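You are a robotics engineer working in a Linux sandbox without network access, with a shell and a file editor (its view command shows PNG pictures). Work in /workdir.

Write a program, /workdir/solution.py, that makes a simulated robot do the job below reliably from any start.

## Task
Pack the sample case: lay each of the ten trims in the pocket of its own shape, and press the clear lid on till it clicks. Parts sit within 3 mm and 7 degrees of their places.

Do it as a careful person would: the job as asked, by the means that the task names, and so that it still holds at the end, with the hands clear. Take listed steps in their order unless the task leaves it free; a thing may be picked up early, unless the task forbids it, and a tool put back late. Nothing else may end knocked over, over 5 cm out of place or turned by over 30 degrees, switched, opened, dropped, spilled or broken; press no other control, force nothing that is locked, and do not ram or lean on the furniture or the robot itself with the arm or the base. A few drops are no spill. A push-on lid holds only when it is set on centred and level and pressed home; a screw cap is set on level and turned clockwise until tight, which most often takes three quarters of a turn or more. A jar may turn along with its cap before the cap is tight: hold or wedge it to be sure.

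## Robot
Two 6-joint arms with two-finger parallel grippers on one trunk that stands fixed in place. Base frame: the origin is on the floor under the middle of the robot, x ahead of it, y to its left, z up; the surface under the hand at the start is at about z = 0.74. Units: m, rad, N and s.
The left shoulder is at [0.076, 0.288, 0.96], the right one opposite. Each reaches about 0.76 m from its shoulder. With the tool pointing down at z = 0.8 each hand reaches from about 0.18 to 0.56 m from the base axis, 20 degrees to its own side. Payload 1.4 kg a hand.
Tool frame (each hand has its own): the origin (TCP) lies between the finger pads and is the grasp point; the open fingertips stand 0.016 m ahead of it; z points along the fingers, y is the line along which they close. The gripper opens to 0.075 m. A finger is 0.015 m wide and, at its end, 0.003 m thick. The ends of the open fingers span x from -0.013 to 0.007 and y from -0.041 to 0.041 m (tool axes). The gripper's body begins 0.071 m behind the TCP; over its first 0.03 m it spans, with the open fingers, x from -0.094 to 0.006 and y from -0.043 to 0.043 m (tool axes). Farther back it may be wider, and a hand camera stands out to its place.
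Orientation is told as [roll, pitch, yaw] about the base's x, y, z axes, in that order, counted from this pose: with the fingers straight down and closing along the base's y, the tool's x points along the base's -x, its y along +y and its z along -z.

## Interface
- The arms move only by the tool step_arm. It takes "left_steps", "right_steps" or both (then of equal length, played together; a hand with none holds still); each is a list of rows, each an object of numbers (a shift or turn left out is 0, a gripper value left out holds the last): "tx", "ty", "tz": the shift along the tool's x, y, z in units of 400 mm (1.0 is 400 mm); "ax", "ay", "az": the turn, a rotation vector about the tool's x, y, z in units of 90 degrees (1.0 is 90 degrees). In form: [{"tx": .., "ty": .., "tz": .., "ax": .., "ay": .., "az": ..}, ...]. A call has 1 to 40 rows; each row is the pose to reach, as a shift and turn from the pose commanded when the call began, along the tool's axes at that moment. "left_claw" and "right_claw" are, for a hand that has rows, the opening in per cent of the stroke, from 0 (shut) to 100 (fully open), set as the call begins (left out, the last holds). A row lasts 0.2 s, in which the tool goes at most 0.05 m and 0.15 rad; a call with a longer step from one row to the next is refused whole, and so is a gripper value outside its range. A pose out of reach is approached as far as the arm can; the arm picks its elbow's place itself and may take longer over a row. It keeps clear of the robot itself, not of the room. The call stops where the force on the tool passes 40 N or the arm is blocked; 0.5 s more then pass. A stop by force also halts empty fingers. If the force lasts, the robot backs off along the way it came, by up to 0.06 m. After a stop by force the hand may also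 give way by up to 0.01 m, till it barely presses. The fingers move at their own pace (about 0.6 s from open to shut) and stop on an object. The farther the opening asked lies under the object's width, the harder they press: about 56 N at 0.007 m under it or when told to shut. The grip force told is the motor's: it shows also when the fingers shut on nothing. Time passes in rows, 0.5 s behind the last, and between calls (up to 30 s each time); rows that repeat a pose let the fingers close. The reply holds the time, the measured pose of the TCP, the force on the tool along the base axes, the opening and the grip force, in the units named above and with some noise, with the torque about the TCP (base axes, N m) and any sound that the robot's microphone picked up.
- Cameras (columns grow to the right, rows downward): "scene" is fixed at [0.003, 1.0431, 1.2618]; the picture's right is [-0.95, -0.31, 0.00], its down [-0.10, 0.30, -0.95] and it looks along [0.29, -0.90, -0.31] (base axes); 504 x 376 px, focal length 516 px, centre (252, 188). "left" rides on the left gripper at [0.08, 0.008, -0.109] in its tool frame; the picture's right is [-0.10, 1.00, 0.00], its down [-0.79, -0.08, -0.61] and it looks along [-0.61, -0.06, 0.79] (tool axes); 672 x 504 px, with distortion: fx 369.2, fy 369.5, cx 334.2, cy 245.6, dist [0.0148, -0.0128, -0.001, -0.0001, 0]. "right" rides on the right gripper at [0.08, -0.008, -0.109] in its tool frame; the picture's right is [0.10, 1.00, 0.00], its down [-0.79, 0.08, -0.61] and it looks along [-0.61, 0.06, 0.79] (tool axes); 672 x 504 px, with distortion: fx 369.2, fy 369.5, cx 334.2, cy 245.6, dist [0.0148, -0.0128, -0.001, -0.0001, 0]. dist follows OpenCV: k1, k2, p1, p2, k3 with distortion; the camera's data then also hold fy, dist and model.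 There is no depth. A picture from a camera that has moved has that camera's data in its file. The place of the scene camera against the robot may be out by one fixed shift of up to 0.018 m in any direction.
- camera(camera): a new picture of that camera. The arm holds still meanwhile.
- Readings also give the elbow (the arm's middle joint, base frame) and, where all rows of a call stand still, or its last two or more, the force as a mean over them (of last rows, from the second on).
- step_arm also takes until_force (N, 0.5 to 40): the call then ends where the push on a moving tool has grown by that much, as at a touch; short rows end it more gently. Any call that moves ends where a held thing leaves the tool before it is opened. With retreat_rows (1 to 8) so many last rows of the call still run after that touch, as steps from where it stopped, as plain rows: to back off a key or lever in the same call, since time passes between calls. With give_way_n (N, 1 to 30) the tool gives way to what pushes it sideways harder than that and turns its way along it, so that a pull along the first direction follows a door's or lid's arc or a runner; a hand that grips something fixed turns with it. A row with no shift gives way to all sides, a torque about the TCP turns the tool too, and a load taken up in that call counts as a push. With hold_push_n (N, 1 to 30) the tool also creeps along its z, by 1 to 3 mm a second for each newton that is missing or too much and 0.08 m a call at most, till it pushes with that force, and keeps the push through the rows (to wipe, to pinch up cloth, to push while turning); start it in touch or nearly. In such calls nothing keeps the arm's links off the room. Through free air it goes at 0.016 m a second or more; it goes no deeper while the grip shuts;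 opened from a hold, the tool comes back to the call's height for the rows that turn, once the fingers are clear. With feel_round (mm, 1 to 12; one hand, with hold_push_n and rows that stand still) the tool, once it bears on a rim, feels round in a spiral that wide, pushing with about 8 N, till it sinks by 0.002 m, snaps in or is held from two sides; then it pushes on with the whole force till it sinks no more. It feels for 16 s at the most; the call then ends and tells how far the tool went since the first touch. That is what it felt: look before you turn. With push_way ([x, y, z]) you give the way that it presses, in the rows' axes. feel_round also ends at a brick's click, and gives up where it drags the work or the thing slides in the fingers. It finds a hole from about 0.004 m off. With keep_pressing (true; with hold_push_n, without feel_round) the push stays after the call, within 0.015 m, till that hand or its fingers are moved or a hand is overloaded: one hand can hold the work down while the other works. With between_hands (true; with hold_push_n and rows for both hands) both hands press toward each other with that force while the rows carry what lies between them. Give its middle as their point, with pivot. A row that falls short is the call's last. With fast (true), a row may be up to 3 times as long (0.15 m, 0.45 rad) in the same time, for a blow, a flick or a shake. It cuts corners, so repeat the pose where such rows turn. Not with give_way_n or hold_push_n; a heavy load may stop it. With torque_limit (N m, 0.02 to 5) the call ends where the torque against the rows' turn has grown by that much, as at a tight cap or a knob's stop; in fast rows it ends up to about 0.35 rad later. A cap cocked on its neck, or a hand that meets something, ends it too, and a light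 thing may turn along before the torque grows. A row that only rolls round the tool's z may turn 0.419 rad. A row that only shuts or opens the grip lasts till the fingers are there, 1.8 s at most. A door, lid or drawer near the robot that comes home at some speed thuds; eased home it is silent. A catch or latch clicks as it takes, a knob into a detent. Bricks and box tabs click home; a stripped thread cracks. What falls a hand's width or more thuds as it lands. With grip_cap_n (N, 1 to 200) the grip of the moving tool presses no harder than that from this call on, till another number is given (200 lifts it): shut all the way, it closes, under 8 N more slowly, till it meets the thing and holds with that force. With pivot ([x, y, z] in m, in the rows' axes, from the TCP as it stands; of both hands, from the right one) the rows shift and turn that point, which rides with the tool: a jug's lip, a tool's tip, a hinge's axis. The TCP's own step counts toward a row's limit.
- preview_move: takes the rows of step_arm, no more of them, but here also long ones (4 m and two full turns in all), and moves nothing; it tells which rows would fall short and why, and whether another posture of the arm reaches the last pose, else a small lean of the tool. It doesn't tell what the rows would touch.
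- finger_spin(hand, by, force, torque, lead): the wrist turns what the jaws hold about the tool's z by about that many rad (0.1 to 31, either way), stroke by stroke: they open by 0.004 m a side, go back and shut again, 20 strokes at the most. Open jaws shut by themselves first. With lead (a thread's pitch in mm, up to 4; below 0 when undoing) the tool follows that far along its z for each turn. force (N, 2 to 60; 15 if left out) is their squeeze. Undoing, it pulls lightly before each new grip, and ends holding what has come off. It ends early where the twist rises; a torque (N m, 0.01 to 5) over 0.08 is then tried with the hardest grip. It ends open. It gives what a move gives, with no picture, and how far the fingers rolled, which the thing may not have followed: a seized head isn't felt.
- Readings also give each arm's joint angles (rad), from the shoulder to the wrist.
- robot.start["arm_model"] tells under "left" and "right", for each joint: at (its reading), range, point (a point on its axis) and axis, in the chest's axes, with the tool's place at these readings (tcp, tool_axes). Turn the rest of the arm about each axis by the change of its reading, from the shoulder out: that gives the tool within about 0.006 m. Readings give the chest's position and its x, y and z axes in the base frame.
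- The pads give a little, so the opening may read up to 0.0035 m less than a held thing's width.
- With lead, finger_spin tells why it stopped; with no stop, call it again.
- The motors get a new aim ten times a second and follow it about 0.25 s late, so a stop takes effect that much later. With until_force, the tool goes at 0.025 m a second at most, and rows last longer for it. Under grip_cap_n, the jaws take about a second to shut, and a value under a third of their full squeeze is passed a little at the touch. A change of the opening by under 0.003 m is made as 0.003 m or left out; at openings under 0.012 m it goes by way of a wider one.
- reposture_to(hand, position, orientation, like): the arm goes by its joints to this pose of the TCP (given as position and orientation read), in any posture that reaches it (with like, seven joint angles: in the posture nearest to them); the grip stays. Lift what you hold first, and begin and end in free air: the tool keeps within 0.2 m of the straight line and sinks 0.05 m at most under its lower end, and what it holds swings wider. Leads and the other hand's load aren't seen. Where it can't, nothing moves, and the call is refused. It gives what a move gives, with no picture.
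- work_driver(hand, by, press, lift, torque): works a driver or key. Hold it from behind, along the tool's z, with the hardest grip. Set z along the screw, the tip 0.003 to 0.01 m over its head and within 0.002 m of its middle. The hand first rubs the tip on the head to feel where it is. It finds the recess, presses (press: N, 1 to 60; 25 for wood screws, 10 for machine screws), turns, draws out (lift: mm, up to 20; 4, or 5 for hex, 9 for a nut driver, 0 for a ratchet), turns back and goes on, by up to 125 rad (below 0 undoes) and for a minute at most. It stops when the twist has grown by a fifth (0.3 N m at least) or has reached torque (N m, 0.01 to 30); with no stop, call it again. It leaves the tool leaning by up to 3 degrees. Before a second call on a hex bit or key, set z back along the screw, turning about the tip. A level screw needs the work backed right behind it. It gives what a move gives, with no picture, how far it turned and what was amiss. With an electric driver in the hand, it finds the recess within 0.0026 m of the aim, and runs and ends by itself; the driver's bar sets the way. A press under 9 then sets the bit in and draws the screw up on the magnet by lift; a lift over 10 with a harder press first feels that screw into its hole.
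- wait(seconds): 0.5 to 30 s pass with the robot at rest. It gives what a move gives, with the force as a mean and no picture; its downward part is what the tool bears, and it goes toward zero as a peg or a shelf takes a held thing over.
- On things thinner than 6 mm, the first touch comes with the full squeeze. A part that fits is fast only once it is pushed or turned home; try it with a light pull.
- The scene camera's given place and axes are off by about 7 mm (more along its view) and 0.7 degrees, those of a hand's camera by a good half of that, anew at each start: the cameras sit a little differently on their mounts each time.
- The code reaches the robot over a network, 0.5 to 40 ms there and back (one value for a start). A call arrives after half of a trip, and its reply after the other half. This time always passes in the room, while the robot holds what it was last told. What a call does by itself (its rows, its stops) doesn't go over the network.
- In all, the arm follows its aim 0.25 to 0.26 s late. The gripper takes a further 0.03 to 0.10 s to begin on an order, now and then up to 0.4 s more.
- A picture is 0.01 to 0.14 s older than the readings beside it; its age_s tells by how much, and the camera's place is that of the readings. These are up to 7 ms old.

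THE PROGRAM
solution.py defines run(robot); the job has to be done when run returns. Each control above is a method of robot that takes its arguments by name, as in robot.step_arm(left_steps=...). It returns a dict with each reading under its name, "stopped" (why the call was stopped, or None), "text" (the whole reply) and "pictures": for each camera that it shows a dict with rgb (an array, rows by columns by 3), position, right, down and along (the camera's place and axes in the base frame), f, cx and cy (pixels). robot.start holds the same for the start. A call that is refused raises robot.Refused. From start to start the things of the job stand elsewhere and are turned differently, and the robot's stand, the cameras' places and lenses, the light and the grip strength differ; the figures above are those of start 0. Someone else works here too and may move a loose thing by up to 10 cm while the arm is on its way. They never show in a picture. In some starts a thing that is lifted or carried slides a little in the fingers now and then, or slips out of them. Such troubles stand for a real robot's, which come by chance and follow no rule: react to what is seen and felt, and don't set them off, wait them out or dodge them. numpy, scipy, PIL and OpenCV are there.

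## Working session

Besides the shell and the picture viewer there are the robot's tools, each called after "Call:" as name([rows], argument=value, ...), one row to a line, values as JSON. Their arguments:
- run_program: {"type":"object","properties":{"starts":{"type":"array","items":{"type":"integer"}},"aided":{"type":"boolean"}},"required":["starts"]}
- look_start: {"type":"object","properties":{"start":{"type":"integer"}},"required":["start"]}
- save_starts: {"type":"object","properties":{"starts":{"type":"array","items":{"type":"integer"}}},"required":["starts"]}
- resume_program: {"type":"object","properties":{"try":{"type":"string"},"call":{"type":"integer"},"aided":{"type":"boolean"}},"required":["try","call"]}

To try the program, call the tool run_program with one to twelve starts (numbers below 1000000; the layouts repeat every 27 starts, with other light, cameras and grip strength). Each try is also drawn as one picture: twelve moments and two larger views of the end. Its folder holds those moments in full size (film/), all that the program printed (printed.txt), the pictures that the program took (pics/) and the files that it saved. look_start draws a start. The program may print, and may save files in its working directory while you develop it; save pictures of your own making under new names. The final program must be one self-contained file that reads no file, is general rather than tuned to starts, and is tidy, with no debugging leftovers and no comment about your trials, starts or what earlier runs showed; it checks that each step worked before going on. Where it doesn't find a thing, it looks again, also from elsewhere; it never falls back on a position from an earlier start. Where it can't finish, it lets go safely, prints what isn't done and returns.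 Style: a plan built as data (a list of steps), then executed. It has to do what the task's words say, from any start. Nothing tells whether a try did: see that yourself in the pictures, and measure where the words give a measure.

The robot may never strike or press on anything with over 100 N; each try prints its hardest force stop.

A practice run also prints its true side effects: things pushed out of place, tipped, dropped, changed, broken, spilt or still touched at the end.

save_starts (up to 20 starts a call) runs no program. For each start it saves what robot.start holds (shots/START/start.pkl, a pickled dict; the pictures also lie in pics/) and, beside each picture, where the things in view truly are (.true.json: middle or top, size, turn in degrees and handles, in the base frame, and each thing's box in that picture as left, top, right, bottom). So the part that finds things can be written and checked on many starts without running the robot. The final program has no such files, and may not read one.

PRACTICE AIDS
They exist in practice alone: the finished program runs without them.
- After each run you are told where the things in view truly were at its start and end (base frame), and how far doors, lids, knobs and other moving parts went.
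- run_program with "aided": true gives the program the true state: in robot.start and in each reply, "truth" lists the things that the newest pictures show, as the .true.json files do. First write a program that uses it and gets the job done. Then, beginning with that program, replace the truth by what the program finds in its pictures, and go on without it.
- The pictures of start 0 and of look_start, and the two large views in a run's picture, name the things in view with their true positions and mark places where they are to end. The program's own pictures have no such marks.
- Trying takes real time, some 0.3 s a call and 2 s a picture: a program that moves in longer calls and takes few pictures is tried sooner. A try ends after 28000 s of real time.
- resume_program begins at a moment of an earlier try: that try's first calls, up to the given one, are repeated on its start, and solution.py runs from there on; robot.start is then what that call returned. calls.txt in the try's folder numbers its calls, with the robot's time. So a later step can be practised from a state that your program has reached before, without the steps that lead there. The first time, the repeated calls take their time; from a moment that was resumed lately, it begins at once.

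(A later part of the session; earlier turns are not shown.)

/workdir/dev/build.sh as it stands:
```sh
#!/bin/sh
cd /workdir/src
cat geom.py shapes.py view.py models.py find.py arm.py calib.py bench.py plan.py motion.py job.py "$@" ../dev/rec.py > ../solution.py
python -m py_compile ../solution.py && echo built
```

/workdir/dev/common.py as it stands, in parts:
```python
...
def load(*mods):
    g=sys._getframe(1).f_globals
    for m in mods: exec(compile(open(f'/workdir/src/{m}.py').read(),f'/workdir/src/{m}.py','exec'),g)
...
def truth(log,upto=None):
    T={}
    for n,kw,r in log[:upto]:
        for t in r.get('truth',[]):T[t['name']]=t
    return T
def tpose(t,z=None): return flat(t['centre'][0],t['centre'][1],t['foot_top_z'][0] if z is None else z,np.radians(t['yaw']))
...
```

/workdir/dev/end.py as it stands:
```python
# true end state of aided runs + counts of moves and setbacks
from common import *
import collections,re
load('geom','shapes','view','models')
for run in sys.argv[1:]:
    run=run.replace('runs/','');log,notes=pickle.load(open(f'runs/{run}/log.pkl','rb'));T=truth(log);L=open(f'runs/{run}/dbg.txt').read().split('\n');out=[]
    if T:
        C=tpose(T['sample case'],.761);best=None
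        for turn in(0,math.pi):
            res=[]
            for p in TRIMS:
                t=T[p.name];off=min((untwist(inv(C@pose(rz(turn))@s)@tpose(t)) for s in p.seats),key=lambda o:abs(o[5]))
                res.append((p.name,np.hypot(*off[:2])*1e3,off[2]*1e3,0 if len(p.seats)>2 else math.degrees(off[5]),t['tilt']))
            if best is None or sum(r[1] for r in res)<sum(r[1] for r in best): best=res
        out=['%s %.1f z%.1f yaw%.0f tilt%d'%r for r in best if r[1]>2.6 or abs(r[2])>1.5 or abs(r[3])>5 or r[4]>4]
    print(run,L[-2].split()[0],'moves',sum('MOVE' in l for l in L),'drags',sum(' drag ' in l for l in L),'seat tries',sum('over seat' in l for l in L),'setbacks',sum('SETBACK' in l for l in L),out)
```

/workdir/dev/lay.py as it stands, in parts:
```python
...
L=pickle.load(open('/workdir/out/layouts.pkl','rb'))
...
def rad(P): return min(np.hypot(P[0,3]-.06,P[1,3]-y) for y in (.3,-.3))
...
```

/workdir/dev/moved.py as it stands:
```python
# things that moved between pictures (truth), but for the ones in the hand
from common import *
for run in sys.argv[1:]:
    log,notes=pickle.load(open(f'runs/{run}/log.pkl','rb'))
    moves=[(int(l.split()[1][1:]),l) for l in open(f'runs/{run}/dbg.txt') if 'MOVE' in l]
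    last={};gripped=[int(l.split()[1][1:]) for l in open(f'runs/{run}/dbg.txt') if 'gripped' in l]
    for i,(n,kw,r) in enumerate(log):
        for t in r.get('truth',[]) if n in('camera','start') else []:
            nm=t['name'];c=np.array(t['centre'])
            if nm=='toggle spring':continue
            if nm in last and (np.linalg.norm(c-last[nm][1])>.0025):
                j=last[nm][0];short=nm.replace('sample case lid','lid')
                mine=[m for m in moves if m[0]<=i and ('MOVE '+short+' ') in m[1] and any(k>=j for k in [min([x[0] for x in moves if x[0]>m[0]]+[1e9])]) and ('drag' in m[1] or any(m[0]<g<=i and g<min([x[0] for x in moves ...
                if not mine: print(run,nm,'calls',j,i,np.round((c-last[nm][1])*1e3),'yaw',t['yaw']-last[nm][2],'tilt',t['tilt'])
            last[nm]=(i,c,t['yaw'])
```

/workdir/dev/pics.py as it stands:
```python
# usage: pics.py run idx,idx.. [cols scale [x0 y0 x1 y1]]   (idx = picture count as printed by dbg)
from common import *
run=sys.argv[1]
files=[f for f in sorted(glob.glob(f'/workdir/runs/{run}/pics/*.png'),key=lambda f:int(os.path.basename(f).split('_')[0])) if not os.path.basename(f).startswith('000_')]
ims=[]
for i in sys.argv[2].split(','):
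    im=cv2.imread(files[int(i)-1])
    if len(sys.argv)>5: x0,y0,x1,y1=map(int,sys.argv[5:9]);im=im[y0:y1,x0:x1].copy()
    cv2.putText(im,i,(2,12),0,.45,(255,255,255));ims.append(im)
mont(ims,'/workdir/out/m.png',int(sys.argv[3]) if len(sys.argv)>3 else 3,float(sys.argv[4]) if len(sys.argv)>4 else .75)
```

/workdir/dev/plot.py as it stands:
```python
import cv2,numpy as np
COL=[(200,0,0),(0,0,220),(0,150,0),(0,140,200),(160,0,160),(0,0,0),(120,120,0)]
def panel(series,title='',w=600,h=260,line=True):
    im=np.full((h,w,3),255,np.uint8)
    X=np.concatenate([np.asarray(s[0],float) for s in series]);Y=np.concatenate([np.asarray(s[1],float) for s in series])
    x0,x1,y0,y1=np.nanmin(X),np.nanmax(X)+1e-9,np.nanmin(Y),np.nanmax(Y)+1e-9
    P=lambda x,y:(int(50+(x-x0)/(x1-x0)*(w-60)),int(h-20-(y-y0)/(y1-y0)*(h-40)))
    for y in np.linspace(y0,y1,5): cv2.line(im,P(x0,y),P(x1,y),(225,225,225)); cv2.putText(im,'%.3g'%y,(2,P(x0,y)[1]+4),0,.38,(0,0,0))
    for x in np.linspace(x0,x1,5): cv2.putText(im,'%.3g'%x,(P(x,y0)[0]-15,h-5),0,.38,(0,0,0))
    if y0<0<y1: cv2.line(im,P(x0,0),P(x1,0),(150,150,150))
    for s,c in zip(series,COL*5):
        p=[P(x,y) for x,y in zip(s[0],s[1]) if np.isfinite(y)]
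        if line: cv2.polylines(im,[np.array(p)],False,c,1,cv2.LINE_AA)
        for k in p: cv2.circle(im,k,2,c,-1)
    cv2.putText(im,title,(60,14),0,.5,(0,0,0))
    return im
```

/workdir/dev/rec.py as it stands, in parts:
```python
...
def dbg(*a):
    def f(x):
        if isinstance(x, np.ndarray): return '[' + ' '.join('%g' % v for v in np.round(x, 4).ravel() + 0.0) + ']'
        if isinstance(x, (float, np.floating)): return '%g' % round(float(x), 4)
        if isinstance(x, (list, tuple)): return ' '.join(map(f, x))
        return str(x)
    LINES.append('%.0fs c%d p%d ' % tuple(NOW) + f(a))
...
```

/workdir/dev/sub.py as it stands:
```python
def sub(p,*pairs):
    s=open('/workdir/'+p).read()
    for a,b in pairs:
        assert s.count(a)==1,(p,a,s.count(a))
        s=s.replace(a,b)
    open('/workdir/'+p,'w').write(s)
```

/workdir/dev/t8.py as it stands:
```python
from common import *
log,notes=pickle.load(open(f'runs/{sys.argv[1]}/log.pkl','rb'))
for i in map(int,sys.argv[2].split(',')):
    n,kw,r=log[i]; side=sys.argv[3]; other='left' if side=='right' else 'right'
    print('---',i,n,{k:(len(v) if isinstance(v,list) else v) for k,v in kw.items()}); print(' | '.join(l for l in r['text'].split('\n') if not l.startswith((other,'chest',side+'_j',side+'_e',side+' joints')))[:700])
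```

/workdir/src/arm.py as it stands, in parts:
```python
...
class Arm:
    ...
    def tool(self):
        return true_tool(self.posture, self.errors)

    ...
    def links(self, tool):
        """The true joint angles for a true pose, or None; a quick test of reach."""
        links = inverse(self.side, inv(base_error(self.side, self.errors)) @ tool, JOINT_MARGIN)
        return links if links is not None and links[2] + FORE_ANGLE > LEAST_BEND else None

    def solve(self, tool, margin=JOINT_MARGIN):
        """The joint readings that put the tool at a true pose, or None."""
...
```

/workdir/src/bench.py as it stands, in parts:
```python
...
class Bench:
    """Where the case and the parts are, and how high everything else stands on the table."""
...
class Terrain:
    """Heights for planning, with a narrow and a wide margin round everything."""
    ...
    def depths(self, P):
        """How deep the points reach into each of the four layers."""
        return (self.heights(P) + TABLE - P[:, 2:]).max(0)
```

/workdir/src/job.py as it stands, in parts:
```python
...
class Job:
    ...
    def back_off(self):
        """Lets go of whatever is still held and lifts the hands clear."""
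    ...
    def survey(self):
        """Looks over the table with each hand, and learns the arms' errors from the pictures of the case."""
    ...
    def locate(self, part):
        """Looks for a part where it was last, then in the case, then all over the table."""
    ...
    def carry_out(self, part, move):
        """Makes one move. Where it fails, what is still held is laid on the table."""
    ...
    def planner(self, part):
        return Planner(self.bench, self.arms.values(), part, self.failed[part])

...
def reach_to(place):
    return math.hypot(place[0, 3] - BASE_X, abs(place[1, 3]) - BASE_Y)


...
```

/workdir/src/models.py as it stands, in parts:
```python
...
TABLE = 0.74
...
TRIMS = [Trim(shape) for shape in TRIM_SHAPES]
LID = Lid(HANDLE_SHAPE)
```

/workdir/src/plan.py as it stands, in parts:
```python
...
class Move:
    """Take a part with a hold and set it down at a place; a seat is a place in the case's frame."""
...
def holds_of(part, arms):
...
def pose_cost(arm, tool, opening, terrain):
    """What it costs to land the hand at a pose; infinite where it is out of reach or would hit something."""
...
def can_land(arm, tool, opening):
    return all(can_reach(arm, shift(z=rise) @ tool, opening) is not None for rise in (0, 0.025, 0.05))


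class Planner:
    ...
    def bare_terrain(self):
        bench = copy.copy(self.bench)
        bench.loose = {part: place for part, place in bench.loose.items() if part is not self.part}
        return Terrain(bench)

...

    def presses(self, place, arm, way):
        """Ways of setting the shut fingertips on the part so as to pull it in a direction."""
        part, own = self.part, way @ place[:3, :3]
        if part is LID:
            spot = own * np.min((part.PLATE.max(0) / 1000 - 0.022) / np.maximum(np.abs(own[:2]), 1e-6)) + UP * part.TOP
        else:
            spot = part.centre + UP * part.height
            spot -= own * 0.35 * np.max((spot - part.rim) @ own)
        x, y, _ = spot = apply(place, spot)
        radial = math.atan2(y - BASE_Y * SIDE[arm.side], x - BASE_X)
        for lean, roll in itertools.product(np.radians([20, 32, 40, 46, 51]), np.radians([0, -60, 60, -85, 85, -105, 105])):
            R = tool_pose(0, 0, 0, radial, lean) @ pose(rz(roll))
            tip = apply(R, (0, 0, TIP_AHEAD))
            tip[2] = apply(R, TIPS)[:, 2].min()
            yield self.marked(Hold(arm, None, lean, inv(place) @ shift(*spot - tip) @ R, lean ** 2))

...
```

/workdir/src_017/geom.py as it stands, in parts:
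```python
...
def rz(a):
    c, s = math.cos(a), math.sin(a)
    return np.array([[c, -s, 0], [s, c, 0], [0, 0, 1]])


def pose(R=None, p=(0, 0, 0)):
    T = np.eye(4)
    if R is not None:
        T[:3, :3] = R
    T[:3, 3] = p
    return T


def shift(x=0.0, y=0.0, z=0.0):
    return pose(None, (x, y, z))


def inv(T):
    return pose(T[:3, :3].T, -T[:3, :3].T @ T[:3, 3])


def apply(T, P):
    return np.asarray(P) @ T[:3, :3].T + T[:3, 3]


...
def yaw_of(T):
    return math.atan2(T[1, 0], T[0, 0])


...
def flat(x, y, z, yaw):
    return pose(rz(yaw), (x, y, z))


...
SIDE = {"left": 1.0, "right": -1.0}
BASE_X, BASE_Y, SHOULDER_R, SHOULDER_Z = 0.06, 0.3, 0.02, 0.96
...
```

```bash
cd /workdir && cat src/shapes.py | sed -n 25,85p; grep -h "seated triangle" runs/018_start*/dbg.txt runs/017_start*/dbg.txt | cut -c1-120; python - <<'EOF'
import sys;sys.path+=['dev']
from common import *
load('geom','shapes','view','models')
for run in ['018_start0','018_start7','018_start8','018_start11','017_start0','017_start8']:
    log,notes=pickle.load(open(f'runs/{run}/log.pkl','rb'));T=truth(log);C=tpose(T['sample case'],.761)
    print(run,' '.join(str(np.round((inv(C@p.seats[0])@tpose(T[p.name]))[:2,3]*1e3).astype(int)) for p in TRIMS))
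log,notes=pickle.load(open(f'runs/018_start11/log.pkl','rb'))
print([(i,t['centre'],t['yaw'],t['tilt']) for i,(n,k,r) in enumerate(log[:385]) if n=='camera' and i>360 for t in r['truth'] if t['name']=='ladder lock'])
print([p.name for p in TRIMS])
EOF
```

```text
    return mirrored([(w / 2, -h / 2), (w / 2, h / 2)], radius) + (x, y)


def arc(x, y, r, start, end, n):
    a = np.radians(np.linspace(start, end, n))
    return np.c_[x + r * np.cos(a), y + r * np.sin(a)]


def ellipse(x, y, w, h):
    return arc(0, 0, 0.5, 0, 350, 36) * (w, h) + (x, y)


def arch(r, foot, corner):
    return np.r_[arc(0, -3, r, 0, 180, 19), arc(corner - r, foot + corner, corner, 180, 270, 5),
                 arc(r - corner, foot + corner, corner, 270, 360, 5)]


def hook_outline():
    return np.r_[arc(0, 13, 10, -66.4, 246.4, 31), [(-4, -12)], arc(-14, -14, 2, 90, 180, 5),
                 arc(-14, -22, 2, 180, 270, 5), arc(14, -22, 2, 270, 360, 5), arc(14, -14, 2, 0, 90, 5), [(4, -12)]]


@dataclass
class Shape:
    name: str
    pocket: tuple       # its place on the insert
    height: float
    tint: tuple         # against the insert's: log brightness, red over green, blue over green
    outline: np.ndarray
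    holes: list
    grips: tuple        # direction of the closing line in degrees, and a point on it
    turns: tuple = (0,)     # the turns in degrees that leave it the same
    alike: tuple = ()       # and those that leave it nearly the same


TRIM_SHAPES = [
    Shape("strap buckle", (-100, 31), 12, (-1.1, 0.0, 0.07), mirrored([(15, -24), (17, -8), (17, 6), (12, 24)], 2),
          [slot(0, -18.5, 23, 4), slot(0, 18.5, 18, 4), slot(11.25, -0.5, 4.5, 13, 1.5), slot(-11.25, -0.5, 4.5, 13, 1.5)],
          ((0, (0, -1)), (90, (0, 0)))),
    Shape("round ring", (-50, 31), 10, (-0.47, -0.86, 0.04), ellipse(0, 0, 34, 34), [ellipse(0, 0, 22, 22)],
          tuple((turn, (0, 0)) for turn in range(0, 180, 15)), tuple(range(0, 360, 15))),
    Shape("wedge cord lock", (0, 31), 13, (-0.52, -0.43, 0.67), mirrored([(13.5, -18), (7, 18)], 3),
          [ellipse(0, -6, 10, 10), slot(0, 9, 5, 8)], ((90, (0, 0)), (0, (0, -3)))),
    Shape("strap slider", (50, 31), 10, (0.19, -0.04, 0.06), slot(0, 0, 33, 24, 3),
          [slot(0, 5, 25, 6), slot(0, -5, 25, 6)], ((90, (0, 0)), (0, (0, 0))), (0, 180)),
    Shape("triangle ring", (100, 31), 10, (-0.26, 0.14, -0.98), mirrored([(20, -14), (0, 22)], 4.5),
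          [mirrored([(11.55, -9), (0, 11.8)], 1.5)], ((90, (0, 1.6)), (29, (-3.1, -3.6)), (151, (3.1, -3.6))),
          alike=(119, 241)),
    Shape("oval cord lock", (-100, -31), 13, (-0.67, 1.06, -0.03), ellipse(0, 0, 32, 19),
          [ellipse(6.5, 0, 6.5, 6.5), ellipse(-6.5, 0, 6.5, 6.5)], ((90, (0, 0)), (0, (0, 0))), (0, 180)),
    Shape("strap hook", (-50, -31), 10, (-0.36, 0.39, 0.73), hook_outline(), [slot(0, -18, 25, 5), ellipse(0, 13, 11, 11)],
          ((90, (0, -0.5)), (0, (0, -1)))),
    Shape("half-round ring", (0, -31), 10, (-0.47, 0.56, -0.76), arch(17, -14, 2), [arch(12, -9, 1.5)],
          ((90, (0, 0)), (0, (0, -6)))),
    Shape("ladder lock", (50, -31), 10, (-0.15, -0.04, 0.12), mirrored([(16.5, -19), (16.5, 12), (8, 21)], 2),
          [slot(0, y, 25, 5) for y in (-12.5, -3.5, 5.5)], ((0, (0, 0)), (90, (0, 1)))),
    Shape("bell cord end", (100, -31), 14, (-0.61, -0.84, -0.46), mirrored([(10, -12), (9, 2), (4.5, 12)], 2),
          [ellipse(0, 5, 5, 5)], ((0, (0, -4)), (90, (0, 0)))),
]
HANDLE_SHAPE = Shape("lid", (0, 0), 48, (-0.97, -0.05, 0.17), slot(0, 0, 70, 16, 3), [],
                     ((90, (0, 0)), (0, (0, 0))), (0, 180))
295s c205 p45   seated triangle ring 1 1 1 [0.9 0.4 0.5 -10.5 -9.7 10.8] True
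919s c620 p120   seated triangle ring 5 0.97 1 [0.7 0.5 0.4 -2.2 -2 8.8] True
1148s c754 p140   seated triangle ring 3 0.99 0.98 [0.8 0.4 0.2 -3 -0.8 5.5] True
269s c186 p45   seated triangle ring 1 1 1 [0.3 -1.2 0.3 -6.1 -4.4 4.6] True
1052s c679 p145   seated triangle ring 3 0.98 1 [0.2 -1.4 0.4 -1.5 1.2 4.2] True
1570s c1039 p233   seated triangle ring 6 0.99 1 [0.1 -1.3 0.4 1 0 3.7] True
1653s c1092 p248   seated triangle ring 3 0.97 1 [0.2 -1.4 0.4 -3.9 0.6 4.3] True
1741s c1148 p264   seated triangle ring 5 0.98 0.99 [0.2 -1.3 0.3 -0.8 -0.4 3.1] True
1815s c1195 p277   seated triangle ring 2 0.99 1 [0.2 -1.3 0.3 -3.8 -0.6 2.3] True
178s c120 p32   seated triangle ring 1 1 1 [-0.8 -0.8 -0.4 -5.8 -2.5 2] True
763s c479 p107   seated triangle ring 4 0.95 1 [-0.6 -0.9 0.2 -6 -1 1.1] True
912s c532 p122   seated triangle ring 4 0.93 1 [-0.6 -0.9 0.2 -4.9 0.7 1.1] True
1134s c615 p143   seated triangle ring 2 0.99 0.99 [-0.6 -0.8 0.5 0.6 4.3 1.1] True
374s c263 p61   seated triangle ring 1 0.99 1 [0.5 1.3 0.5 -9.5 3.6 -2.2] True
670s c463 p105   seated triangle ring 2 0.99 1 [0.7 1.4 0.4 8.3 0.4 1.6] True
234s c170 p42   seated triangle ring 0.91 1 [0.9 -1 0.3 2 2.6 3.5]
1247s c909 p191   seated triangle ring 0.9 1 [1 -1 0 -6.4 -9.1 -2.9]
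1615s c1161 p238   seated triangle ring 0.81 1 [1.3 -1.1 0 -7.1 -18.8 -2]
1620s c1164 p239   seated triangle ring 0.87 1 [1 -1 -0.1 -7.8 -7.6 -5]
1808s c1293 p266   seated triangle ring 0.97 1 [0.8 -0.7 -0.4 1.5 5.8 5.6]
1833s c1306 p269   seated triangle ring 0.97 0.98 [0.8 -1 0.5 -1.2 -3.1 5.1]
520s c366 p88   seated triangle ring 1 1 [-0.2 1.4 0.6 -3.8 -2.1 2.7]
1374s c954 p220   seated triangle ring 0.95 1 [-0.7 1.8 0.7 5.2 -1.3 5.7]
1377s c957 p221   seated triangle ring 1 1 [-0.8 1.5 1.5 -6.7 4.2 2]
2059s c1432 p319   seated triangle ring 0.96 1 [-0.6 1.8 0.7 0.2 0 2.7]
2064s c1435 p320   seated triangle ring 1 1 [0.1 1.6 0.2 6.7 -3.6 6.2]
2078s c1444 p323   seated triangle ring 0.95 1 [-0.5 1.8 0.6 3.6 -1.9 5.2]
2084s c1447 p324   seated triangle ring 1 1 [0.2 1.6 0 -0.6 -3.5 5]
2297s c1589 p354   seated triangle ring 0.98 1 [-0.3 1.6 0.5 0.8 -1.3 2.4]
2303s c1592 p355   seated triangle ring 1 1 [0.3 1.6 0 4.8 -7.4 4.7]
2317s c1601 p358   seated triangle ring 0.96 1 [-0.2 1.6 0.4 -0.1 -1 6]
2329s c1610 p361   seated triangle ring 1 1 [0.1 1.6 0.3 7.2 -17.3 1]
2365s c1626 p363   seated triangle ring 0.96 1 [-0.2 1.6 0.5 1.2 -4.1 4]
2371s c1629 p364   seated triangle ring 1 1 [0.2 1.6 0.1 8.2 -4.2 8.9]
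2385s c1638 p367   seated triangle ring 0.96 1 [-0.5 1.7 0.6 3.3 -2.2 7.1]
2396s c1647 p370   seated triangle ring 1 1 [-0.1 1.5 0.6 9.4 -4.5 7.2]
2574s c1782 p401   seated triangle ring 1 1 [0.2 1.5 0.1 5.9 -4.7 8.3]
2588s c1788 p403   seated triangle ring 0.96 1 [-0.5 1.7 0.6 2.8 -1.8 5.7]
2599s c1797 p406   seated triangle ring 1 1 [-0.1 1.4 0.7 3.6 -7.1 3.7]
018_start0 [ 0 -1] [-1 -1] [ 1 -1] [-1 -1] [1 2] [-1 -1] [ 0 -2] [-1  0] [1 0] [-1  1]
018_start7 [ 1 -1] [ 1 -1] [ 0 -1] [1 1] [0 1] [ 0 -1] [-1 -1] [-1  0] [0 2] [-1 -1]
018_start8 [ 0 -1] [1 0] [1 0] [ 0 -1] [1 3] [-1  0] [ 1 -2] [ 1 -1] [1 0] [0 1]
018_start11 [0 0] [0 1] [ 2 -1] [ 2 -1] [1 0] [ 0 -1] [ 0 -2] [1 0] [154 307] [ 1 -1]
017_start0 [ 0 -1] [0 1] [ 0 -1] [-1  0] [1 1] [-1  1] [1 0] [ 1 -1] [0 2] [1 0]
017_start8 [0 0] [ 1 -1] [1 1] [ 1 -2] [0 3] [0 0] [250 -62] [-192  -48] [0 2] [0 1]
[(365, [0.732, -0.222, 0.745], -24.0, 0), (370, [0.736, -0.221, 0.745], -23.0, 0), (377, [0.699, -0.207, 0.745], 172.0, 180), (380, [0.699, -0.207, 0.745], 172.0, 180), (383, [0.699, -0.207, 0.745], 172.0, 180)]
['strap buckle', 'round ring', 'wedge cord lock', 'strap slider', 'triangle ring', 'oval cord lock', 'strap hook', 'half-round ring', 'ladder lock', 'bell cord end']
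```

```bash
cd /workdir && sed -n 193,201p runs/018_start11/dbg.txt | cut -c1-140; python dev/t8.py 018_start11 372,374,376 right 2>&1 | cut -c1-250 | head -20; python dev/pics.py 018_start11 84,85,86 3 0.7
```

```text
536s c360 p83 MOVE ladder lock right 46 drag 1.7535
551s c365 p84   refit ladder lock 0.93 0.93 1 [1.2 -2 -0.2 1.3 0.7 2.1]
556s c367 p84   landed [1.4 -1.3 4.9] dq [-2 -5 -8 11 2 3] lag [-7 34 -12 -27 13 13]
560s c369 p84   landed [1.3 -2 4.3] dq [-3 -8 7 -12 4 1] lag [-4 41 -20 -13 10 12]
560s c370 p85   refit ladder lock 0.93 0.93 0.81 [2.5 3.7 -0.4 -1.9 -1.9 7.2]
564s c372 p85   landed [0.5 0.3 -0.2] dq [1 1 2 -10 1 2] lag [-6 35 -19 -9 11 11]
574s c377 p86 found ladder lock 0.9005 [0.6965 -0.2095 0.74] -8 0.0009
574s c377 p86   dragged [-0.0369 0.0133 0.0007] [-0.1423 0.0474 0]
574s c377 p86 MOVE ladder lock right 46 90 firm relay 4.3867
--- 372 step_arm {'right_steps': 18, 'right_claw': 0.0}
time: 564.0 | right_position: [0.7358, -0.2305, 0.7664] | right_orientation: [0.768, 0.272, -1.714] | right_contact_force: [-5.6, 0.1, 2.4] | right_mean force: [-6.16, 0.27, 2.65] | right_torque: [-0.02, 0.11, -0.06] | right_width: 0.0 | right_grasp_
--- 374 step_arm {'right_steps': 40}
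time: 572.5 | right_position: [0.5898, -0.1875, 0.8315] | right_orientation: [0.743, 0.265, -1.742] | right_contact_force: [0.5, 0.5, -2.2] | right_torque: [0.03, -0.03, -0.03] | right_width: 0.0 | right_grasp_force: 36.1
--- 376 step_arm {'right_steps': 2, 'right_claw': 100.0}
time: 573.9 | right_position: [0.5893, -0.1876, 0.831] | right_orientation: [0.74, 0.264, -1.742] | right_contact_force: [0.9, 0.1, -1.7] | right_mean force: [0.8, -0.09, -2.13] | right_torque: [0.01, -0.05, -0.03] | right_width: 0.0745 | right_grasp
```

View /workdir/out/m.png

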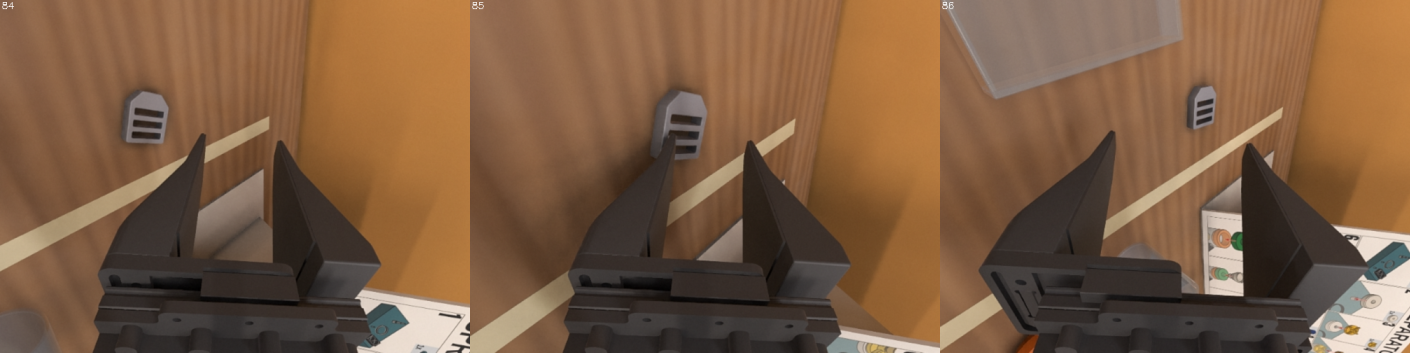

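```bash
cd /workdir && PYTHONPATH=$PYTHONPATH:dev python - <<'EOF'
from sub import sub
sub('dev/end.py',("@s)@tpose(t)) for s","@s@shift(*(p.shape.outline.max(0)+p.shape.outline.min(0))/2000))@tpose(t)) for s"))
EOF
sed -n 111,156p src/geom.py; cat > dev/far.py <<'EOF'
from lay import *
R=sorted([(round(rad(tpose(L[n][p.name if p is not LID else 'sample case lid'])),3),n,p.name.split()[0]+p.name.split()[-1][:2]) for n in range(27) for p in TRIMS+[LID]],reverse=True)
print(' '.join('%.3f:%d:%s'%r for r in R[:36]))
import glob
E=[]
for f in sorted(glob.glob('runs/01[678]_start*/log.pkl')):
    log,notes=pickle.load(open(f,'rb'));k=[n[3] for n in notes if n[0]=='bench']
    if k:E+=[(s,k[-1]['arms'][s][0]) for s in SIDE]
b=Bench();b.relief[:]=0;b.case=flat(.3,0,.761,0);t=Terrain(b);ring=TRIMS[1]
for side,e in E[:14]:
    a=Arm.__new__(Arm);a.side=side;a.errors=e;out=''
    for h in holds_of(ring,[a]):
        if h.grip is ring.grips[6] and h.lean>.7 and h.tool[0,2]>0:
            best=[0,0,0]
            for r in np.arange(.6,.8,.002):
                T=flat(.06+r*.96,(.3-r*.28)*SIDE[side],TABLE,-.284*SIDE[side])@h.tool
                if a.links(T) is not None: best[0]=r
                if a.solve(T) is not None: best[1]=r
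                if pose_cost(a,T,.05,t)<99 and can_land(a,T,.05): best[2]=r
            out+=' | %d: %.3f %.3f %.3f'%(round(np.degrees(h.lean)),*best)
    print(side[0],np.round(e[[1,2,3,9]]*1e3).astype(int),out)
EOF
OMP_NUM_THREADS=1 python dev/far.py
```

```text
def joints_from_reading(side, angles):
    q, s, h = angles, SIDE[side], math.pi / 2
    return np.array([-s * q[0], q[1], q[3] - h, q[4] - h, s * (q[5] - h), s * q[6]])


def chain(side, q):
    """Tool pose, and a point on each joint's axis with that axis."""
    R1 = rz(q[0])
    p1 = np.array([BASE_X, BASE_Y * SIDE[side], SHOULDER_Z])
    p2 = p1 + R1[:, 0] * SHOULDER_R
    p3 = p2 + (R1 @ ry(q[1]))[:, 2] * UPPER
    p4 = p3 + R1 @ ry(q[1] + q[2]) @ (FORE_X, 0, FORE_Z)
    R4 = R1 @ ry(q[1] + q[2] + q[3])
    p5 = p4 - R4[:, 2] * WRIST
    R5 = R4 @ rx(q[4])
    R = R5 @ rz(q[5]) @ DOWN
    axes = np.array([R1[:, 2], R1[:, 1], R1[:, 1], R1[:, 1], R4[:, 0], R5[:, 2]])
    return pose(R, p5 + R @ (HAND_X, 0, HAND_Z)), np.array([p1, p2, p3, p4, p5, p5]), axes


def forward(side, q):
    return chain(side, q)[0]


def inverse(side, T, margin=0.0):
    """Joints for a tool pose, or None where it is out of reach."""
    w = T[:3, 3] - T[:3, :3] @ (HAND_X, 0, HAND_Z) - (BASE_X, BASE_Y * SIDE[side], SHOULDER_Z)
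    turn = math.atan2(w[1], w[0])
    M = rz(-turn) @ T[:3, :3] @ DOWN
    pitch = math.atan2(M[0, 2], M[2, 2])
    swing = -math.asin(max(-1.0, min(1.0, M[1, 2])))
    roll = math.atan2(M[1, 0], M[1, 1])
    r = math.hypot(w[0], w[1]) - SHOULDER_R + WRIST * math.sin(pitch)
    z = w[2] + WRIST * math.cos(pitch)
    c = (r * r + z * z - UPPER ** 2 - FORE ** 2) / (2 * UPPER * FORE)
    if abs(c) > 1:
        return None
    bend = math.acos(c)
    shoulder = math.atan2(r, z) - math.atan2(FORE * math.sin(bend), UPPER + FORE * math.cos(bend))
    elbow = bend - FORE_ANGLE
    q = np.array([turn, shoulder, elbow, pitch - shoulder - elbow, swing, roll])
    if np.any(q < JOINT_LOW + margin) or np.any(q > JOINT_HIGH - margin):
        return None
    return q


0.727:11:bellen 0.721:7:lidli 0.715:24:strapho 0.713:3:lidli 0.700:16:ladderlo 0.697:15:strapho 0.690:11:strapsl 0.688:22:roundri 0.686:1:lidli 0.677:11:ladderlo 0.676:22:strapsl 0.676:13:lidli 0.674:4:wedgelo 0.664:25:strapho 0.663:22:wedgelo 0.663:12:ladderlo 0.662:15:bellen 0.661:23:strapho 0.656:24:lidli 0.655:17:lidli 0.651:23:lidli 0.650:19:strapsl 0.649:13:strapho 0.646:26:ladderlo 0.646:2:strapho 0.645:15:lidli 0.642:0:half-roundri 0.641:7:roundri 0.639:24:strapsl 0.637:9:strapho 0.632:16:strapsl 0.631:6:half-roundri 0.629:10:triangleri 0.629:3:strapsl 0.626:20:lidli 0.624:1:ladderloTraceback (most recent call last):
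  File "/workdir/dev/far.py", line 8, in <module>
    if k:E+=[(s,k[-1]['arms'][s][0]) for s in SIDE]
                ~~~~~^^^^^^^^
KeyError: 'arms'
```

```bash
cd /workdir && sed -i "s/if k:E+=/if k and 'arms' in k[-1]:E+=/; s/^print(' '.join.*$//" dev/far.py && OMP_NUM_THREADS=1 python dev/far.py
```

```text
l [11  3 80 21]  | 41: 0.662 0.666 0.662 | 46: 0.682 0.684 0.682 | 51: 0.698 0.702 0.698 | 56: 0.714 0.718 0.000 | 61: 0.728 0.730 0.000
r [  5   0 -17  -4]  | 41: 0.662 0.660 0.656 | 46: 0.682 0.678 0.676 | 51: 0.698 0.696 0.694 | 56: 0.714 0.710 0.000 | 61: 0.728 0.724 0.000
l [ 9 -8 13  2]  | 41: 0.662 0.664 0.660 | 46: 0.682 0.682 0.680 | 51: 0.698 0.700 0.698 | 56: 0.714 0.714 0.000 | 61: 0.728 0.728 0.000
r [ 2 -5 13  2]  | 41: 0.662 0.664 0.660 | 46: 0.682 0.682 0.680 | 51: 0.698 0.700 0.698 | 56: 0.714 0.716 0.000 | 61: 0.728 0.728 0.000
l [ 9  3 81 22]  | 41: 0.662 0.666 0.662 | 46: 0.682 0.684 0.682 | 51: 0.698 0.702 0.698 | 56: 0.714 0.718 0.000 | 61: 0.728 0.730 0.000
r [  5   4 -22  -4]  | 41: 0.662 0.658 0.656 | 46: 0.682 0.678 0.676 | 51: 0.698 0.694 0.694 | 56: 0.714 0.710 0.000 | 61: 0.728 0.724 0.000
l [4 1 3 1]  | 41: 0.662 0.664 0.660 | 46: 0.682 0.682 0.680 | 51: 0.698 0.700 0.698 | 56: 0.714 0.714 0.000 | 61: 0.728 0.728 0.000
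r [  7  -7 -17  -5]  | 41: 0.662 0.660 0.656 | 46: 0.682 0.678 0.676 | 51: 0.698 0.696 0.696 | 56: 0.714 0.712 0.000 | 61: 0.728 0.724 0.000
l [ -1  -1 -53 -12]  | 41: 0.662 0.644 0.640 | 46: 0.682 0.662 0.660 | 51: 0.698 0.680 0.680 | 56: 0.714 0.696 0.000 | 61: 0.728 0.708 0.000
r [ 3 -7 31  6]  | 41: 0.662 0.666 0.662 | 46: 0.682 0.684 0.682 | 51: 0.698 0.702 0.698 | 56: 0.714 0.718 0.000 | 61: 0.728 0.730 0.000
l [10 -7 12  2]  | 41: 0.662 0.664 0.660 | 46: 0.682 0.682 0.680 | 51: 0.698 0.700 0.698 | 56: 0.714 0.714 0.000 | 61: 0.728 0.728 0.000
r [ 3 -2 10  2]  | 41: 0.662 0.664 0.660 | 46: 0.682 0.682 0.680 | 51: 0.698 0.700 0.698 | 56: 0.714 0.716 0.000 | 61: 0.728 0.730 0.000
```

```bash
cd /workdir && ls src dev; cat > dev/x_drag.py <<'EOF'


def run(robot):
    job = Job(robot); job.survey(); bench = job.bench
    rolls = itertools.cycle([85, 0, -60, 105, 35, -85, 60, -105, -35])
    def true(part):
        for n, kw, r in robot.log[::-1]:
            for t in r.get('truth', []):
                if t['name'] == (part.name if part is not LID else 'sample case lid'): return np.array(t['centre']), t['yaw'], t['tilt']
    far = sorted(TRIMS, key=lambda p: -reach_to(bench.loose[p]))[:7]
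    for part in [LID] + far + [LID] + far + far[:4]:
        if part not in bench.loose: continue
        place = bench.loose[part]; pl = job.planner(part); terrain = pl.bare_terrain()
        arm = job.arms['left' if place[1, 3] > 0 else 'right']; move = None
        for _ in range(9):
            roll = next(rolls)
            for turn in np.radians([0, -25, 25, -50, 50]):
                way = rz(math.atan2(BASE_Y * SIDE[arm.side] - place[1, 3], BASE_X - place[0, 3]) + turn)[:, 0]
                stops = [shift(*way * s) @ place for s in (0.015, 0.03, 0.045)]
                if any(terrain.depths(apply(s, part.body))[2] > 0.002 for s in stops): continue
                for hold in pl.presses(place, arm, way, (46, 51, 40), (roll,)):
                    if all(pose_cost(arm, s @ hold.tool, 0.0, terrain) < 9 and can_land(arm, s @ hold.tool, 0.0) for s in [place] + stops):
                        move = Move(hold, 0, place=stops[-1]); break
                if move: break
            if move: break
        if not move: continue
        a = true(part)
        try: job.carry_out(part, move)
        except Setback as e:
            dbg('RESULT', part.name, roll, e); job.back_off()
        else:
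            b = true(part)
            dbg('RESULT', part.name, 'lean', round(math.degrees(move.hold.lean)), 'roll', roll, 'dir', round(math.degrees(yaw_of(inv(place) @ pose(rz(math.atan2(way[1], way[0])))))), 'r', reach_to(place), 'along', round((b[0] - a[0]) @ way * 1e3), 'across', round(np.cross(b[0] - a[0], way)[2] * 1e3), 'yaw', b[1] - a[1], 'tilt', a[2], b[2])
        if part not in bench.loose:
            with contextlib.suppress(Setback): job.locate(part)
EOF
PYTHONPATH=$PYTHONPATH:dev python - <<'EOF'
from sub import sub
sub('src/plan.py',
("def presses(self, place, arm, way):","def presses(self, place, arm, way, leans=(20, 32, 40, 46, 51), rolls=(0, -60, 60, -85, 85, -105, 105)):"),
("itertools.product(np.radians([20, 32, 40, 46, 51]), np.radians([0, -60, 60, -85, 85, -105, 105]))","itertools.product(np.radians(leans), np.radians(rolls))"))
EOF
dev/build.sh ../dev/x_drag.py
```

```text
dev:
ba.py
bev.py
bev2.py
bh.py
body.py
body2.py
boot.py
build.sh
common.py
desync.py
dims.py
dims2.py
drum.py
end.py
far.py
far2.py
far3.py
fing.py
fitsh.py
gam.py
kincal.py
lags.py
land.py
lay.py
lay2.py
layouts.py
mkbench.py
mont.py
moved.py
ov.py
pics.py
plot.py
rec.py
rel.py
rel2.py
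shape.py
stiff.py
sub.py
surv.py
surv2.py
t.py
t2.py
t3.py
t4.py
t5.py
t6.py
t7.py
t8.py
t9.py
tints.py
tri.py
watch.py
wood.py

src:
arm.py
bench.py
calib.py
exp_base.py
find.py
geom.py
job.py
models.py
motion.py
plan.py
shapes.py
view.py
built
```

Call:
run_program(starts=[7,11,24,3,16,22], aided=true)

```text
start 7: the program ran to its end; ended at 665 s after 404 calls; force stops 1, the hardest at 40 N; side effects: none; picture: runs/019_start7/film.png
truly, at the start (base frame, m): sample case middle [0.406, -0.023, 0.75], turned -84.0 degrees; strap buckle middle [0.575, 0.179, 0.746], turned 69.0 degrees; round ring middle [0.7, -0.26, 0.745], turned -73.0 degrees; wedge cord lock middle [0.54, -0.247, 0.746], turned 63.0 degrees; strap slider middle [0.659, -0.192, 0.745], turned 86.0 degrees; triangle ring middle [0.359, -0.202, 0.745], turned -79.0 degrees; oval cord lock middle [0.591, 0.267, 0.746], turned 93.0 degrees; strap hook middle [0.551, -0.095, 0.745], turned 80.0 degrees; half-round ring middle [0.557, 0.043, 0.745], turned 2.0 degrees; ladder lock middle [0.437, -0.216, 0.745], turned -11.0 degrees; bell cord end middle [0.407, 0.217, 0.747], turned -33.0 degrees; sample case lid middle [0.749, 0.087, 0.764], turned -96.0 degrees; drum hood middle [0.385, -0.337, 0.75], turned -90.0 degrees; toggle spring middle [0.38, 0.436, 0.753], turned -90.0 degrees; toggle spring middle [0.38, 0.472, 0.753], turned -90.0 degrees; toggle spring middle [0.38, 0.508, 0.753], turned -90.0 degrees
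truly, at the end (base frame, m): sample case middle [0.406, -0.023, 0.75], turned -84.0 degrees; strap buckle middle [0.536, 0.19, 0.746], turned 77.0 degrees; round ring middle [0.576, -0.242, 0.745], turned -81.0 degrees; wedge cord lock middle [0.494, -0.255, 0.746], turned 67.0 degrees; strap slider middle [0.631, -0.254, 0.745], turned 93.0 degrees; oval cord lock middle [0.492, 0.303, 0.746], turned 75.0 degrees; strap hook middle [0.535, -0.137, 0.745], turned 92.0 degrees; half-round ring middle [0.496, 0.091, 0.745], turned -10.0 degrees; ladder lock middle [0.437, -0.216, 0.745], turned -11.0 degrees; bell cord end middle [0.407, 0.217, 0.747], turned -33.0 degrees; sample case lid middle [0.748, 0.087, 0.764], turned -96.0 degrees; blue toggle button middle [0.424, 0.301, 0.759], turned -90.0 degrees; yellow toggle button middle [0.424, 0.349, 0.759], turned -90.0 degrees; button holder middle [0.4, 0.325, 0.745], turned -90.0 degrees; red toggle button middle [0.376, 0.301, 0.759], turned -90.0 degrees; green toggle button middle [0.376, 0.349, 0.759], turned -90.0 degrees

start 11: the program ran to its end; ended at 607 s after 390 calls; force stops 0; side effects: none; picture: runs/019_start11/film.png
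truly, at the start (base frame, m): sample case middle [0.419, -0.008, 0.75], turned -89.0 degrees; strap buckle middle [0.554, 0.209, 0.746], turned 141.0 degrees; round ring middle [0.547, -0.255, 0.745], turned -117.0 degrees; wedge cord lock middle [0.42, -0.185, 0.746], turned -156.0 degrees; strap slider middle [0.709, 0.067, 0.745], turned 95.0 degrees; triangle ring middle [0.358, -0.2, 0.745], turned -74.0 degrees; oval cord lock middle [0.512, 0.327, 0.746], turned 109.0 degrees; strap hook middle [0.61, -0.21, 0.745], turned 152.0 degrees; half-round ring middle [0.346, 0.21, 0.745], turned -86.0 degrees; ladder lock middle [0.732, -0.222, 0.745], turned -24.0 degrees; bell cord end middle [0.754, 0.084, 0.747], turned 64.0 degrees; sample case lid middle [0.588, -0.014, 0.764], turned -87.0 degrees; drum hood middle [0.385, -0.337, 0.75], turned -90.0 degrees; baffle ring middle [0.48, -0.36, 0.749], turned -90.0 degrees; red toggle button middle [0.376, 0.301, 0.759], turned -90.0 degrees; blue toggle button middle [0.424, 0.301, 0.759], turned -90.0 degrees
truly, at the end (base frame, m): sample case middle [0.419, -0.008, 0.75], turned -89.0 degrees; strap buckle middle [0.532, 0.224, 0.757], turned -105.0 degrees; round ring middle [0.475, -0.22, 0.745], turned -117.0 degrees; wedge cord lock middle [0.42, -0.185, 0.746], turned -156.0 degrees; strap slider middle [0.68, 0.087, 0.745], turned 73.0 degrees; triangle ring middle [0.358, -0.2, 0.745], turned -74.0 degrees; oval cord lock middle [0.485, 0.293, 0.746], turned 110.0 degrees; strap hook middle [0.608, -0.211, 0.745], turned 153.0 degrees; half-round ring middle [0.346, 0.21, 0.745], turned -86.0 degrees; ladder lock middle [0.801, -0.197, 0.745], turned -20.0 degrees; bell cord end middle [0.671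, 0.145, 0.747], turned 56.0 degrees; sample case lid middle [0.588, -0.014, 0.764], turned -87.0 degrees; separator drum middle [0.571, -0.358, 0.776], turned -140.0 degrees; baffle ring middle [0.48, -0.36, 0.749], turned -90.0 degrees; drum hood middle [0.385, -0.337, 0.75], turned -90.0 degrees; hopper middle [0.625, -0.465, 0.758], turned -90.0 degrees

start 24: the program ran to its end; ended at 589 s after 378 calls; force stops 0; side effects: none; picture: runs/019_start24/film.png
truly, at the start (base frame, m): sample case middle [0.406, 0.109, 0.75], turned -85.0 degrees; strap buckle middle [0.414, 0.291, 0.746], turned 67.0 degrees; round ring middle [0.256, 0.14, 0.745], turned 139.0 degrees; wedge cord lock middle [0.491, -0.093, 0.746], turned 110.0 degrees; strap slider middle [0.699, 0.303, 0.745], turned 121.0 degrees; triangle ring middle [0.279, -0.016, 0.745], turned 33.0 degrees; oval cord lock middle [0.398, 0.369, 0.746], turned 69.0 degrees; strap hook middle [0.713, -0.008, 0.745], turned -17.0 degrees; half-round ring middle [0.509, 0.381, 0.745], turned 25.0 degrees; ladder lock middle [0.562, -0.098, 0.745], turned 61.0 degrees; bell cord end middle [0.347, 0.312, 0.747], turned 168.0 degrees; sample case lid middle [0.702, 0.167, 0.764], turned 13.0 degrees; drum hood middle [0.335, -0.187, 0.75], turned -90.0 degrees; blue toggle button middle [0.374, 0.451, 0.759], turned -90.0 degrees; red toggle button middle [0.326, 0.451, 0.759], turned -90.0 degrees; floor disc middle [0.302, -0.273, 0.745], turned -90.0 degrees
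truly, at the end (base frame, m): sample case middle [0.406, 0.109, 0.75], turned -85.0 degrees; strap buckle middle [0.414, 0.291, 0.746], turned 67.0 degrees; wedge cord lock middle [0.422, -0.067, 0.746], turned 107.0 degrees; strap slider middle [0.579, 0.297, 0.745], turned 114.0 degrees; triangle ring middle [0.279, -0.016, 0.745], turned 33.0 degrees; oval cord lock middle [0.398, 0.369, 0.746], turned 69.0 degrees; strap hook middle [0.625, -0.044, 0.745], turned 13.0 degrees; half-round ring middle [0.443, 0.419, 0.745], turned 11.0 degrees; ladder lock middle [0.455, -0.109, 0.745], turned 61.0 degrees; bell cord end middle [0.347, 0.312, 0.747], turned 168.0 degrees; sample case lid middle [0.696, 0.168, 0.764], turned 13.0 degrees; baffle ring middle [0.43, -0.21, 0.749], turned -90.0 degrees; separator drum middle [0.521, -0.208, 0.776], turned -140.0 degrees; drum hood middle [0.335, -0.187, 0.75], turned -90.0 degrees; floor disc middle [0.302, -0.273, 0.745], turned -90.0 degrees; separator base middle [0.445, -0.405, 0.779], turned -90.0 degrees

start 3: the program ran to its end; ended at 503 s after 314 calls; force stops 0; side effects: none; picture: runs/019_start3/film.png
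truly, at the start (base frame, m): sample case middle [0.404, 0.079, 0.75], turned -87.0 degrees; strap buckle middle [0.579, 0.252, 0.746], turned -147.0 degrees; round ring middle [0.334, -0.215, 0.745], turned 169.0 degrees; wedge cord lock middle [0.403, -0.215, 0.746], turned 16.0 degrees; strap slider middle [0.68, 0.192, 0.745], turned 178.0 degrees; triangle ring middle [0.421, -0.12, 0.745], turned -96.0 degrees; oval cord lock middle [0.307, 0.332, 0.746], turned 46.0 degrees; strap hook middle [0.632, -0.195, 0.745], turned -131.0 degrees; half-round ring middle [0.537, 0.146, 0.745], turned 149.0 degrees; ladder lock middle [0.501, -0.142, 0.745], turned -72.0 degrees; bell cord end middle [0.524, 0.262, 0.747], turned -164.0 degrees; sample case lid middle [0.724, 0.041, 0.764], turned 12.0 degrees; drum hood middle [0.385, -0.287, 0.75], turned -90.0 degrees; red toggle button middle [0.376, 0.351, 0.759], turned -90.0 degrees; blue toggle button middle [0.424, 0.351, 0.759], turned -90.0 degrees; green toggle button middle [0.376, 0.399, 0.759], turned -90.0 degrees
truly, at the end (base frame, m): sample case middle [0.404, 0.079, 0.75], turned -87.0 degrees; strap buckle middle [0.536, 0.241, 0.746], turned -149.0 degrees; round ring middle [0.334, -0.215, 0.745], turned 169.0 degrees; wedge cord lock middle [0.403, -0.215, 0.746], turned 16.0 degrees; strap slider middle [0.633, 0.193, 0.745], turned 160.0 degrees; oval cord lock middle [0.307, 0.332, 0.746], turned 46.0 degrees; strap hook middle [0.537, -0.148, 0.745], turned -147.0 degrees; half-round ring middle [0.497, 0.173, 0.745], turned 155.0 degrees; ladder lock middle [0.484, -0.18, 0.745], turned -71.0 degrees; bell cord end middle [0.5, 0.293, 0.747], turned -166.0 degrees; sample case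 lid middle [0.719, 0.043, 0.764], turned 12.0 degrees; blue toggle button middle [0.424, 0.351, 0.759], turned -90.0 degrees; red toggle button middle [0.376, 0.351, 0.759], turned -90.0 degrees; yellow toggle button middle [0.424, 0.399, 0.759], turned -90.0 degrees; button holder middle [0.4, 0.375, 0.745], turned -90.0 degrees; green toggle button middle [0.376, 0.399, 0.759], turned -90.0 degrees

start 16: the program ran to its end; ended at 314 s after 201 calls; force stops 0; side effects: none; picture: runs/019_start16/film.png
truly, at the start (base frame, m): sample case middle [0.314, 0.172, 0.75], turned -93.0 degrees; strap buckle middle [0.545, 0.342, 0.746], turned 24.0 degrees; round ring middle [0.215, -0.044, 0.745], turned 95.0 degrees; wedge cord lock middle [0.42, -0.103, 0.746], turned 114.0 degrees; strap slider middle [0.635, -0.038, 0.745], turned -19.0 degrees; triangle ring middle [0.327, -0.015, 0.745], turned 131.0 degrees; oval cord lock middle [0.621, 0.174, 0.746], turned 24.0 degrees; strap hook middle [0.485, -0.082, 0.745], turned 100.0 degrees; half-round ring middle [0.473, 0.349, 0.745], turned 159.0 degrees; ladder lock middle [0.699, -0.015, 0.745], turned -111.0 degrees; bell cord end middle [0.41, 0.36, 0.747], turned -106.0 degrees; sample case lid middle [0.506, 0.133, 0.764], turned -90.0 degrees; drum hood middle [0.285, -0.187, 0.75], turned -90.0 degrees; baffle ring middle [0.38, -0.21, 0.749], turned -90.0 degrees; separator drum middle [0.471, -0.208, 0.776], turned -140.0 degrees; blue toggle button middle [0.324, 0.451, 0.759], turned -90.0 degrees
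truly, at the end (base frame, m): sample case middle [0.314, 0.172, 0.75], turned -93.0 degrees; strap buckle middle [0.531, 0.354, 0.746], turned 32.0 degrees; round ring middle [0.215, -0.044, 0.745], turned 95.0 degrees; wedge cord lock middle [0.42, -0.103, 0.746], turned 114.0 degrees; strap slider middle [0.663, -0.124, 0.745], turned -14.0 degrees; triangle ring middle [0.327, -0.015, 0.745], turned 131.0 degrees; oval cord lock middle [0.621, 0.174, 0.746], turned 24.0 degrees; strap hook middle [0.485, -0.082, 0.745], turned 100.0 degrees; half-round ring middle [0.473, 0.349, 0.745], turned 159.0 degrees; ladder lock middle [0.624, -0.011, 0.745], turned -107.0 degrees; bell cord end middle [0.41, 0.36, 0.747], turned -106.0 degrees; sample case lid middle [0.484, 0.121, 0.764], turned -90.0 degrees; separator drum middle [0.471, -0.208, 0.776], turned -140.0 degrees; green toggle button middle [0.276, 0.499, 0.759], turned -90.0 degrees; red toggle button middle [0.276, 0.451, 0.759], turned -90.0 degrees; baffle ring middle [0.38, -0.21, 0.749], turned -90.0 degrees

start 22: the program ran to its end; ended at 593 s after 353 calls; force stops 0; side effects: none; picture: runs/019_start22/film.png
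truly, at the start (base frame, m): sample case middle [0.36, -0.019, 0.75], turned -97.0 degrees; strap buckle middle [0.436, 0.168, 0.746], turned -53.0 degrees; round ring middle [0.717, -0.095, 0.745], turned 140.0 degrees; wedge cord lock middle [0.711, -0.176, 0.746], turned -121.0 degrees; strap slider middle [0.7, 0.082, 0.745], turned 75.0 degrees; triangle ring middle [0.377, -0.205, 0.745], turned 164.0 degrees; oval cord lock middle [0.515, 0.276, 0.746], turned 171.0 degrees; strap hook middle [0.311, -0.302, 0.745], turned -132.0 degrees; half-round ring middle [0.538, 0.135, 0.745], turned -27.0 degrees; ladder lock middle [0.665, -0.326, 0.745], turned 74.0 degrees; bell cord end middle [0.283, 0.161, 0.747], turned 126.0 degrees; sample case lid middle [0.536, -0.121, 0.764], turned -91.0 degrees; toggle spring middle [0.33, 0.458, 0.753], turned -90.0 degrees; toggle spring middle [0.33, 0.422, 0.753], turned -90.0 degrees; toggle spring middle [0.33, 0.494, 0.753], turned -90.0 degrees; toggle spring middle [0.33, 0.386, 0.753], turned -90.0 degrees
truly, at the end (base frame, m): sample case middle [0.36, -0.019, 0.75], turned -97.0 degrees; round ring middle [0.626, -0.157, 0.745], turned 144.0 degrees; wedge cord lock middle [0.63, -0.253, 0.746], turned -108.0 degrees; strap slider middle [0.591, 0.123, 0.745], turned 70.0 degrees; triangle ring middle [0.377, -0.205, 0.745], turned 164.0 degrees; oval cord lock middle [0.475, 0.282, 0.746], turned 172.0 degrees; strap hook middle [0.311, -0.302, 0.745], turned -132.0 degrees; half-round ring middle [0.497, 0.146, 0.745], turned -23.0 degrees; ladder lock middle [0.618, -0.324, 0.745], turned 84.0 degrees; bell cord end middle [0.283, 0.161, 0.747], turned 126.0 degrees; sample case lid middle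 [0.523, -0.152, 0.764], turned -91.0 degrees; separator drum middle [0.521, -0.408, 0.776], turned -140.0 degrees; baffle ring middle [0.43, -0.41, 0.749], turned -90.0 degrees; drum hood middle [0.335, -0.387, 0.75], turned -90.0 degrees; separator leaflet middle [0.739, -0.605, 0.873], turned -90.0 degrees; floor disc middle [0.302, -0.473, 0.745], turned -90.0 degrees
```

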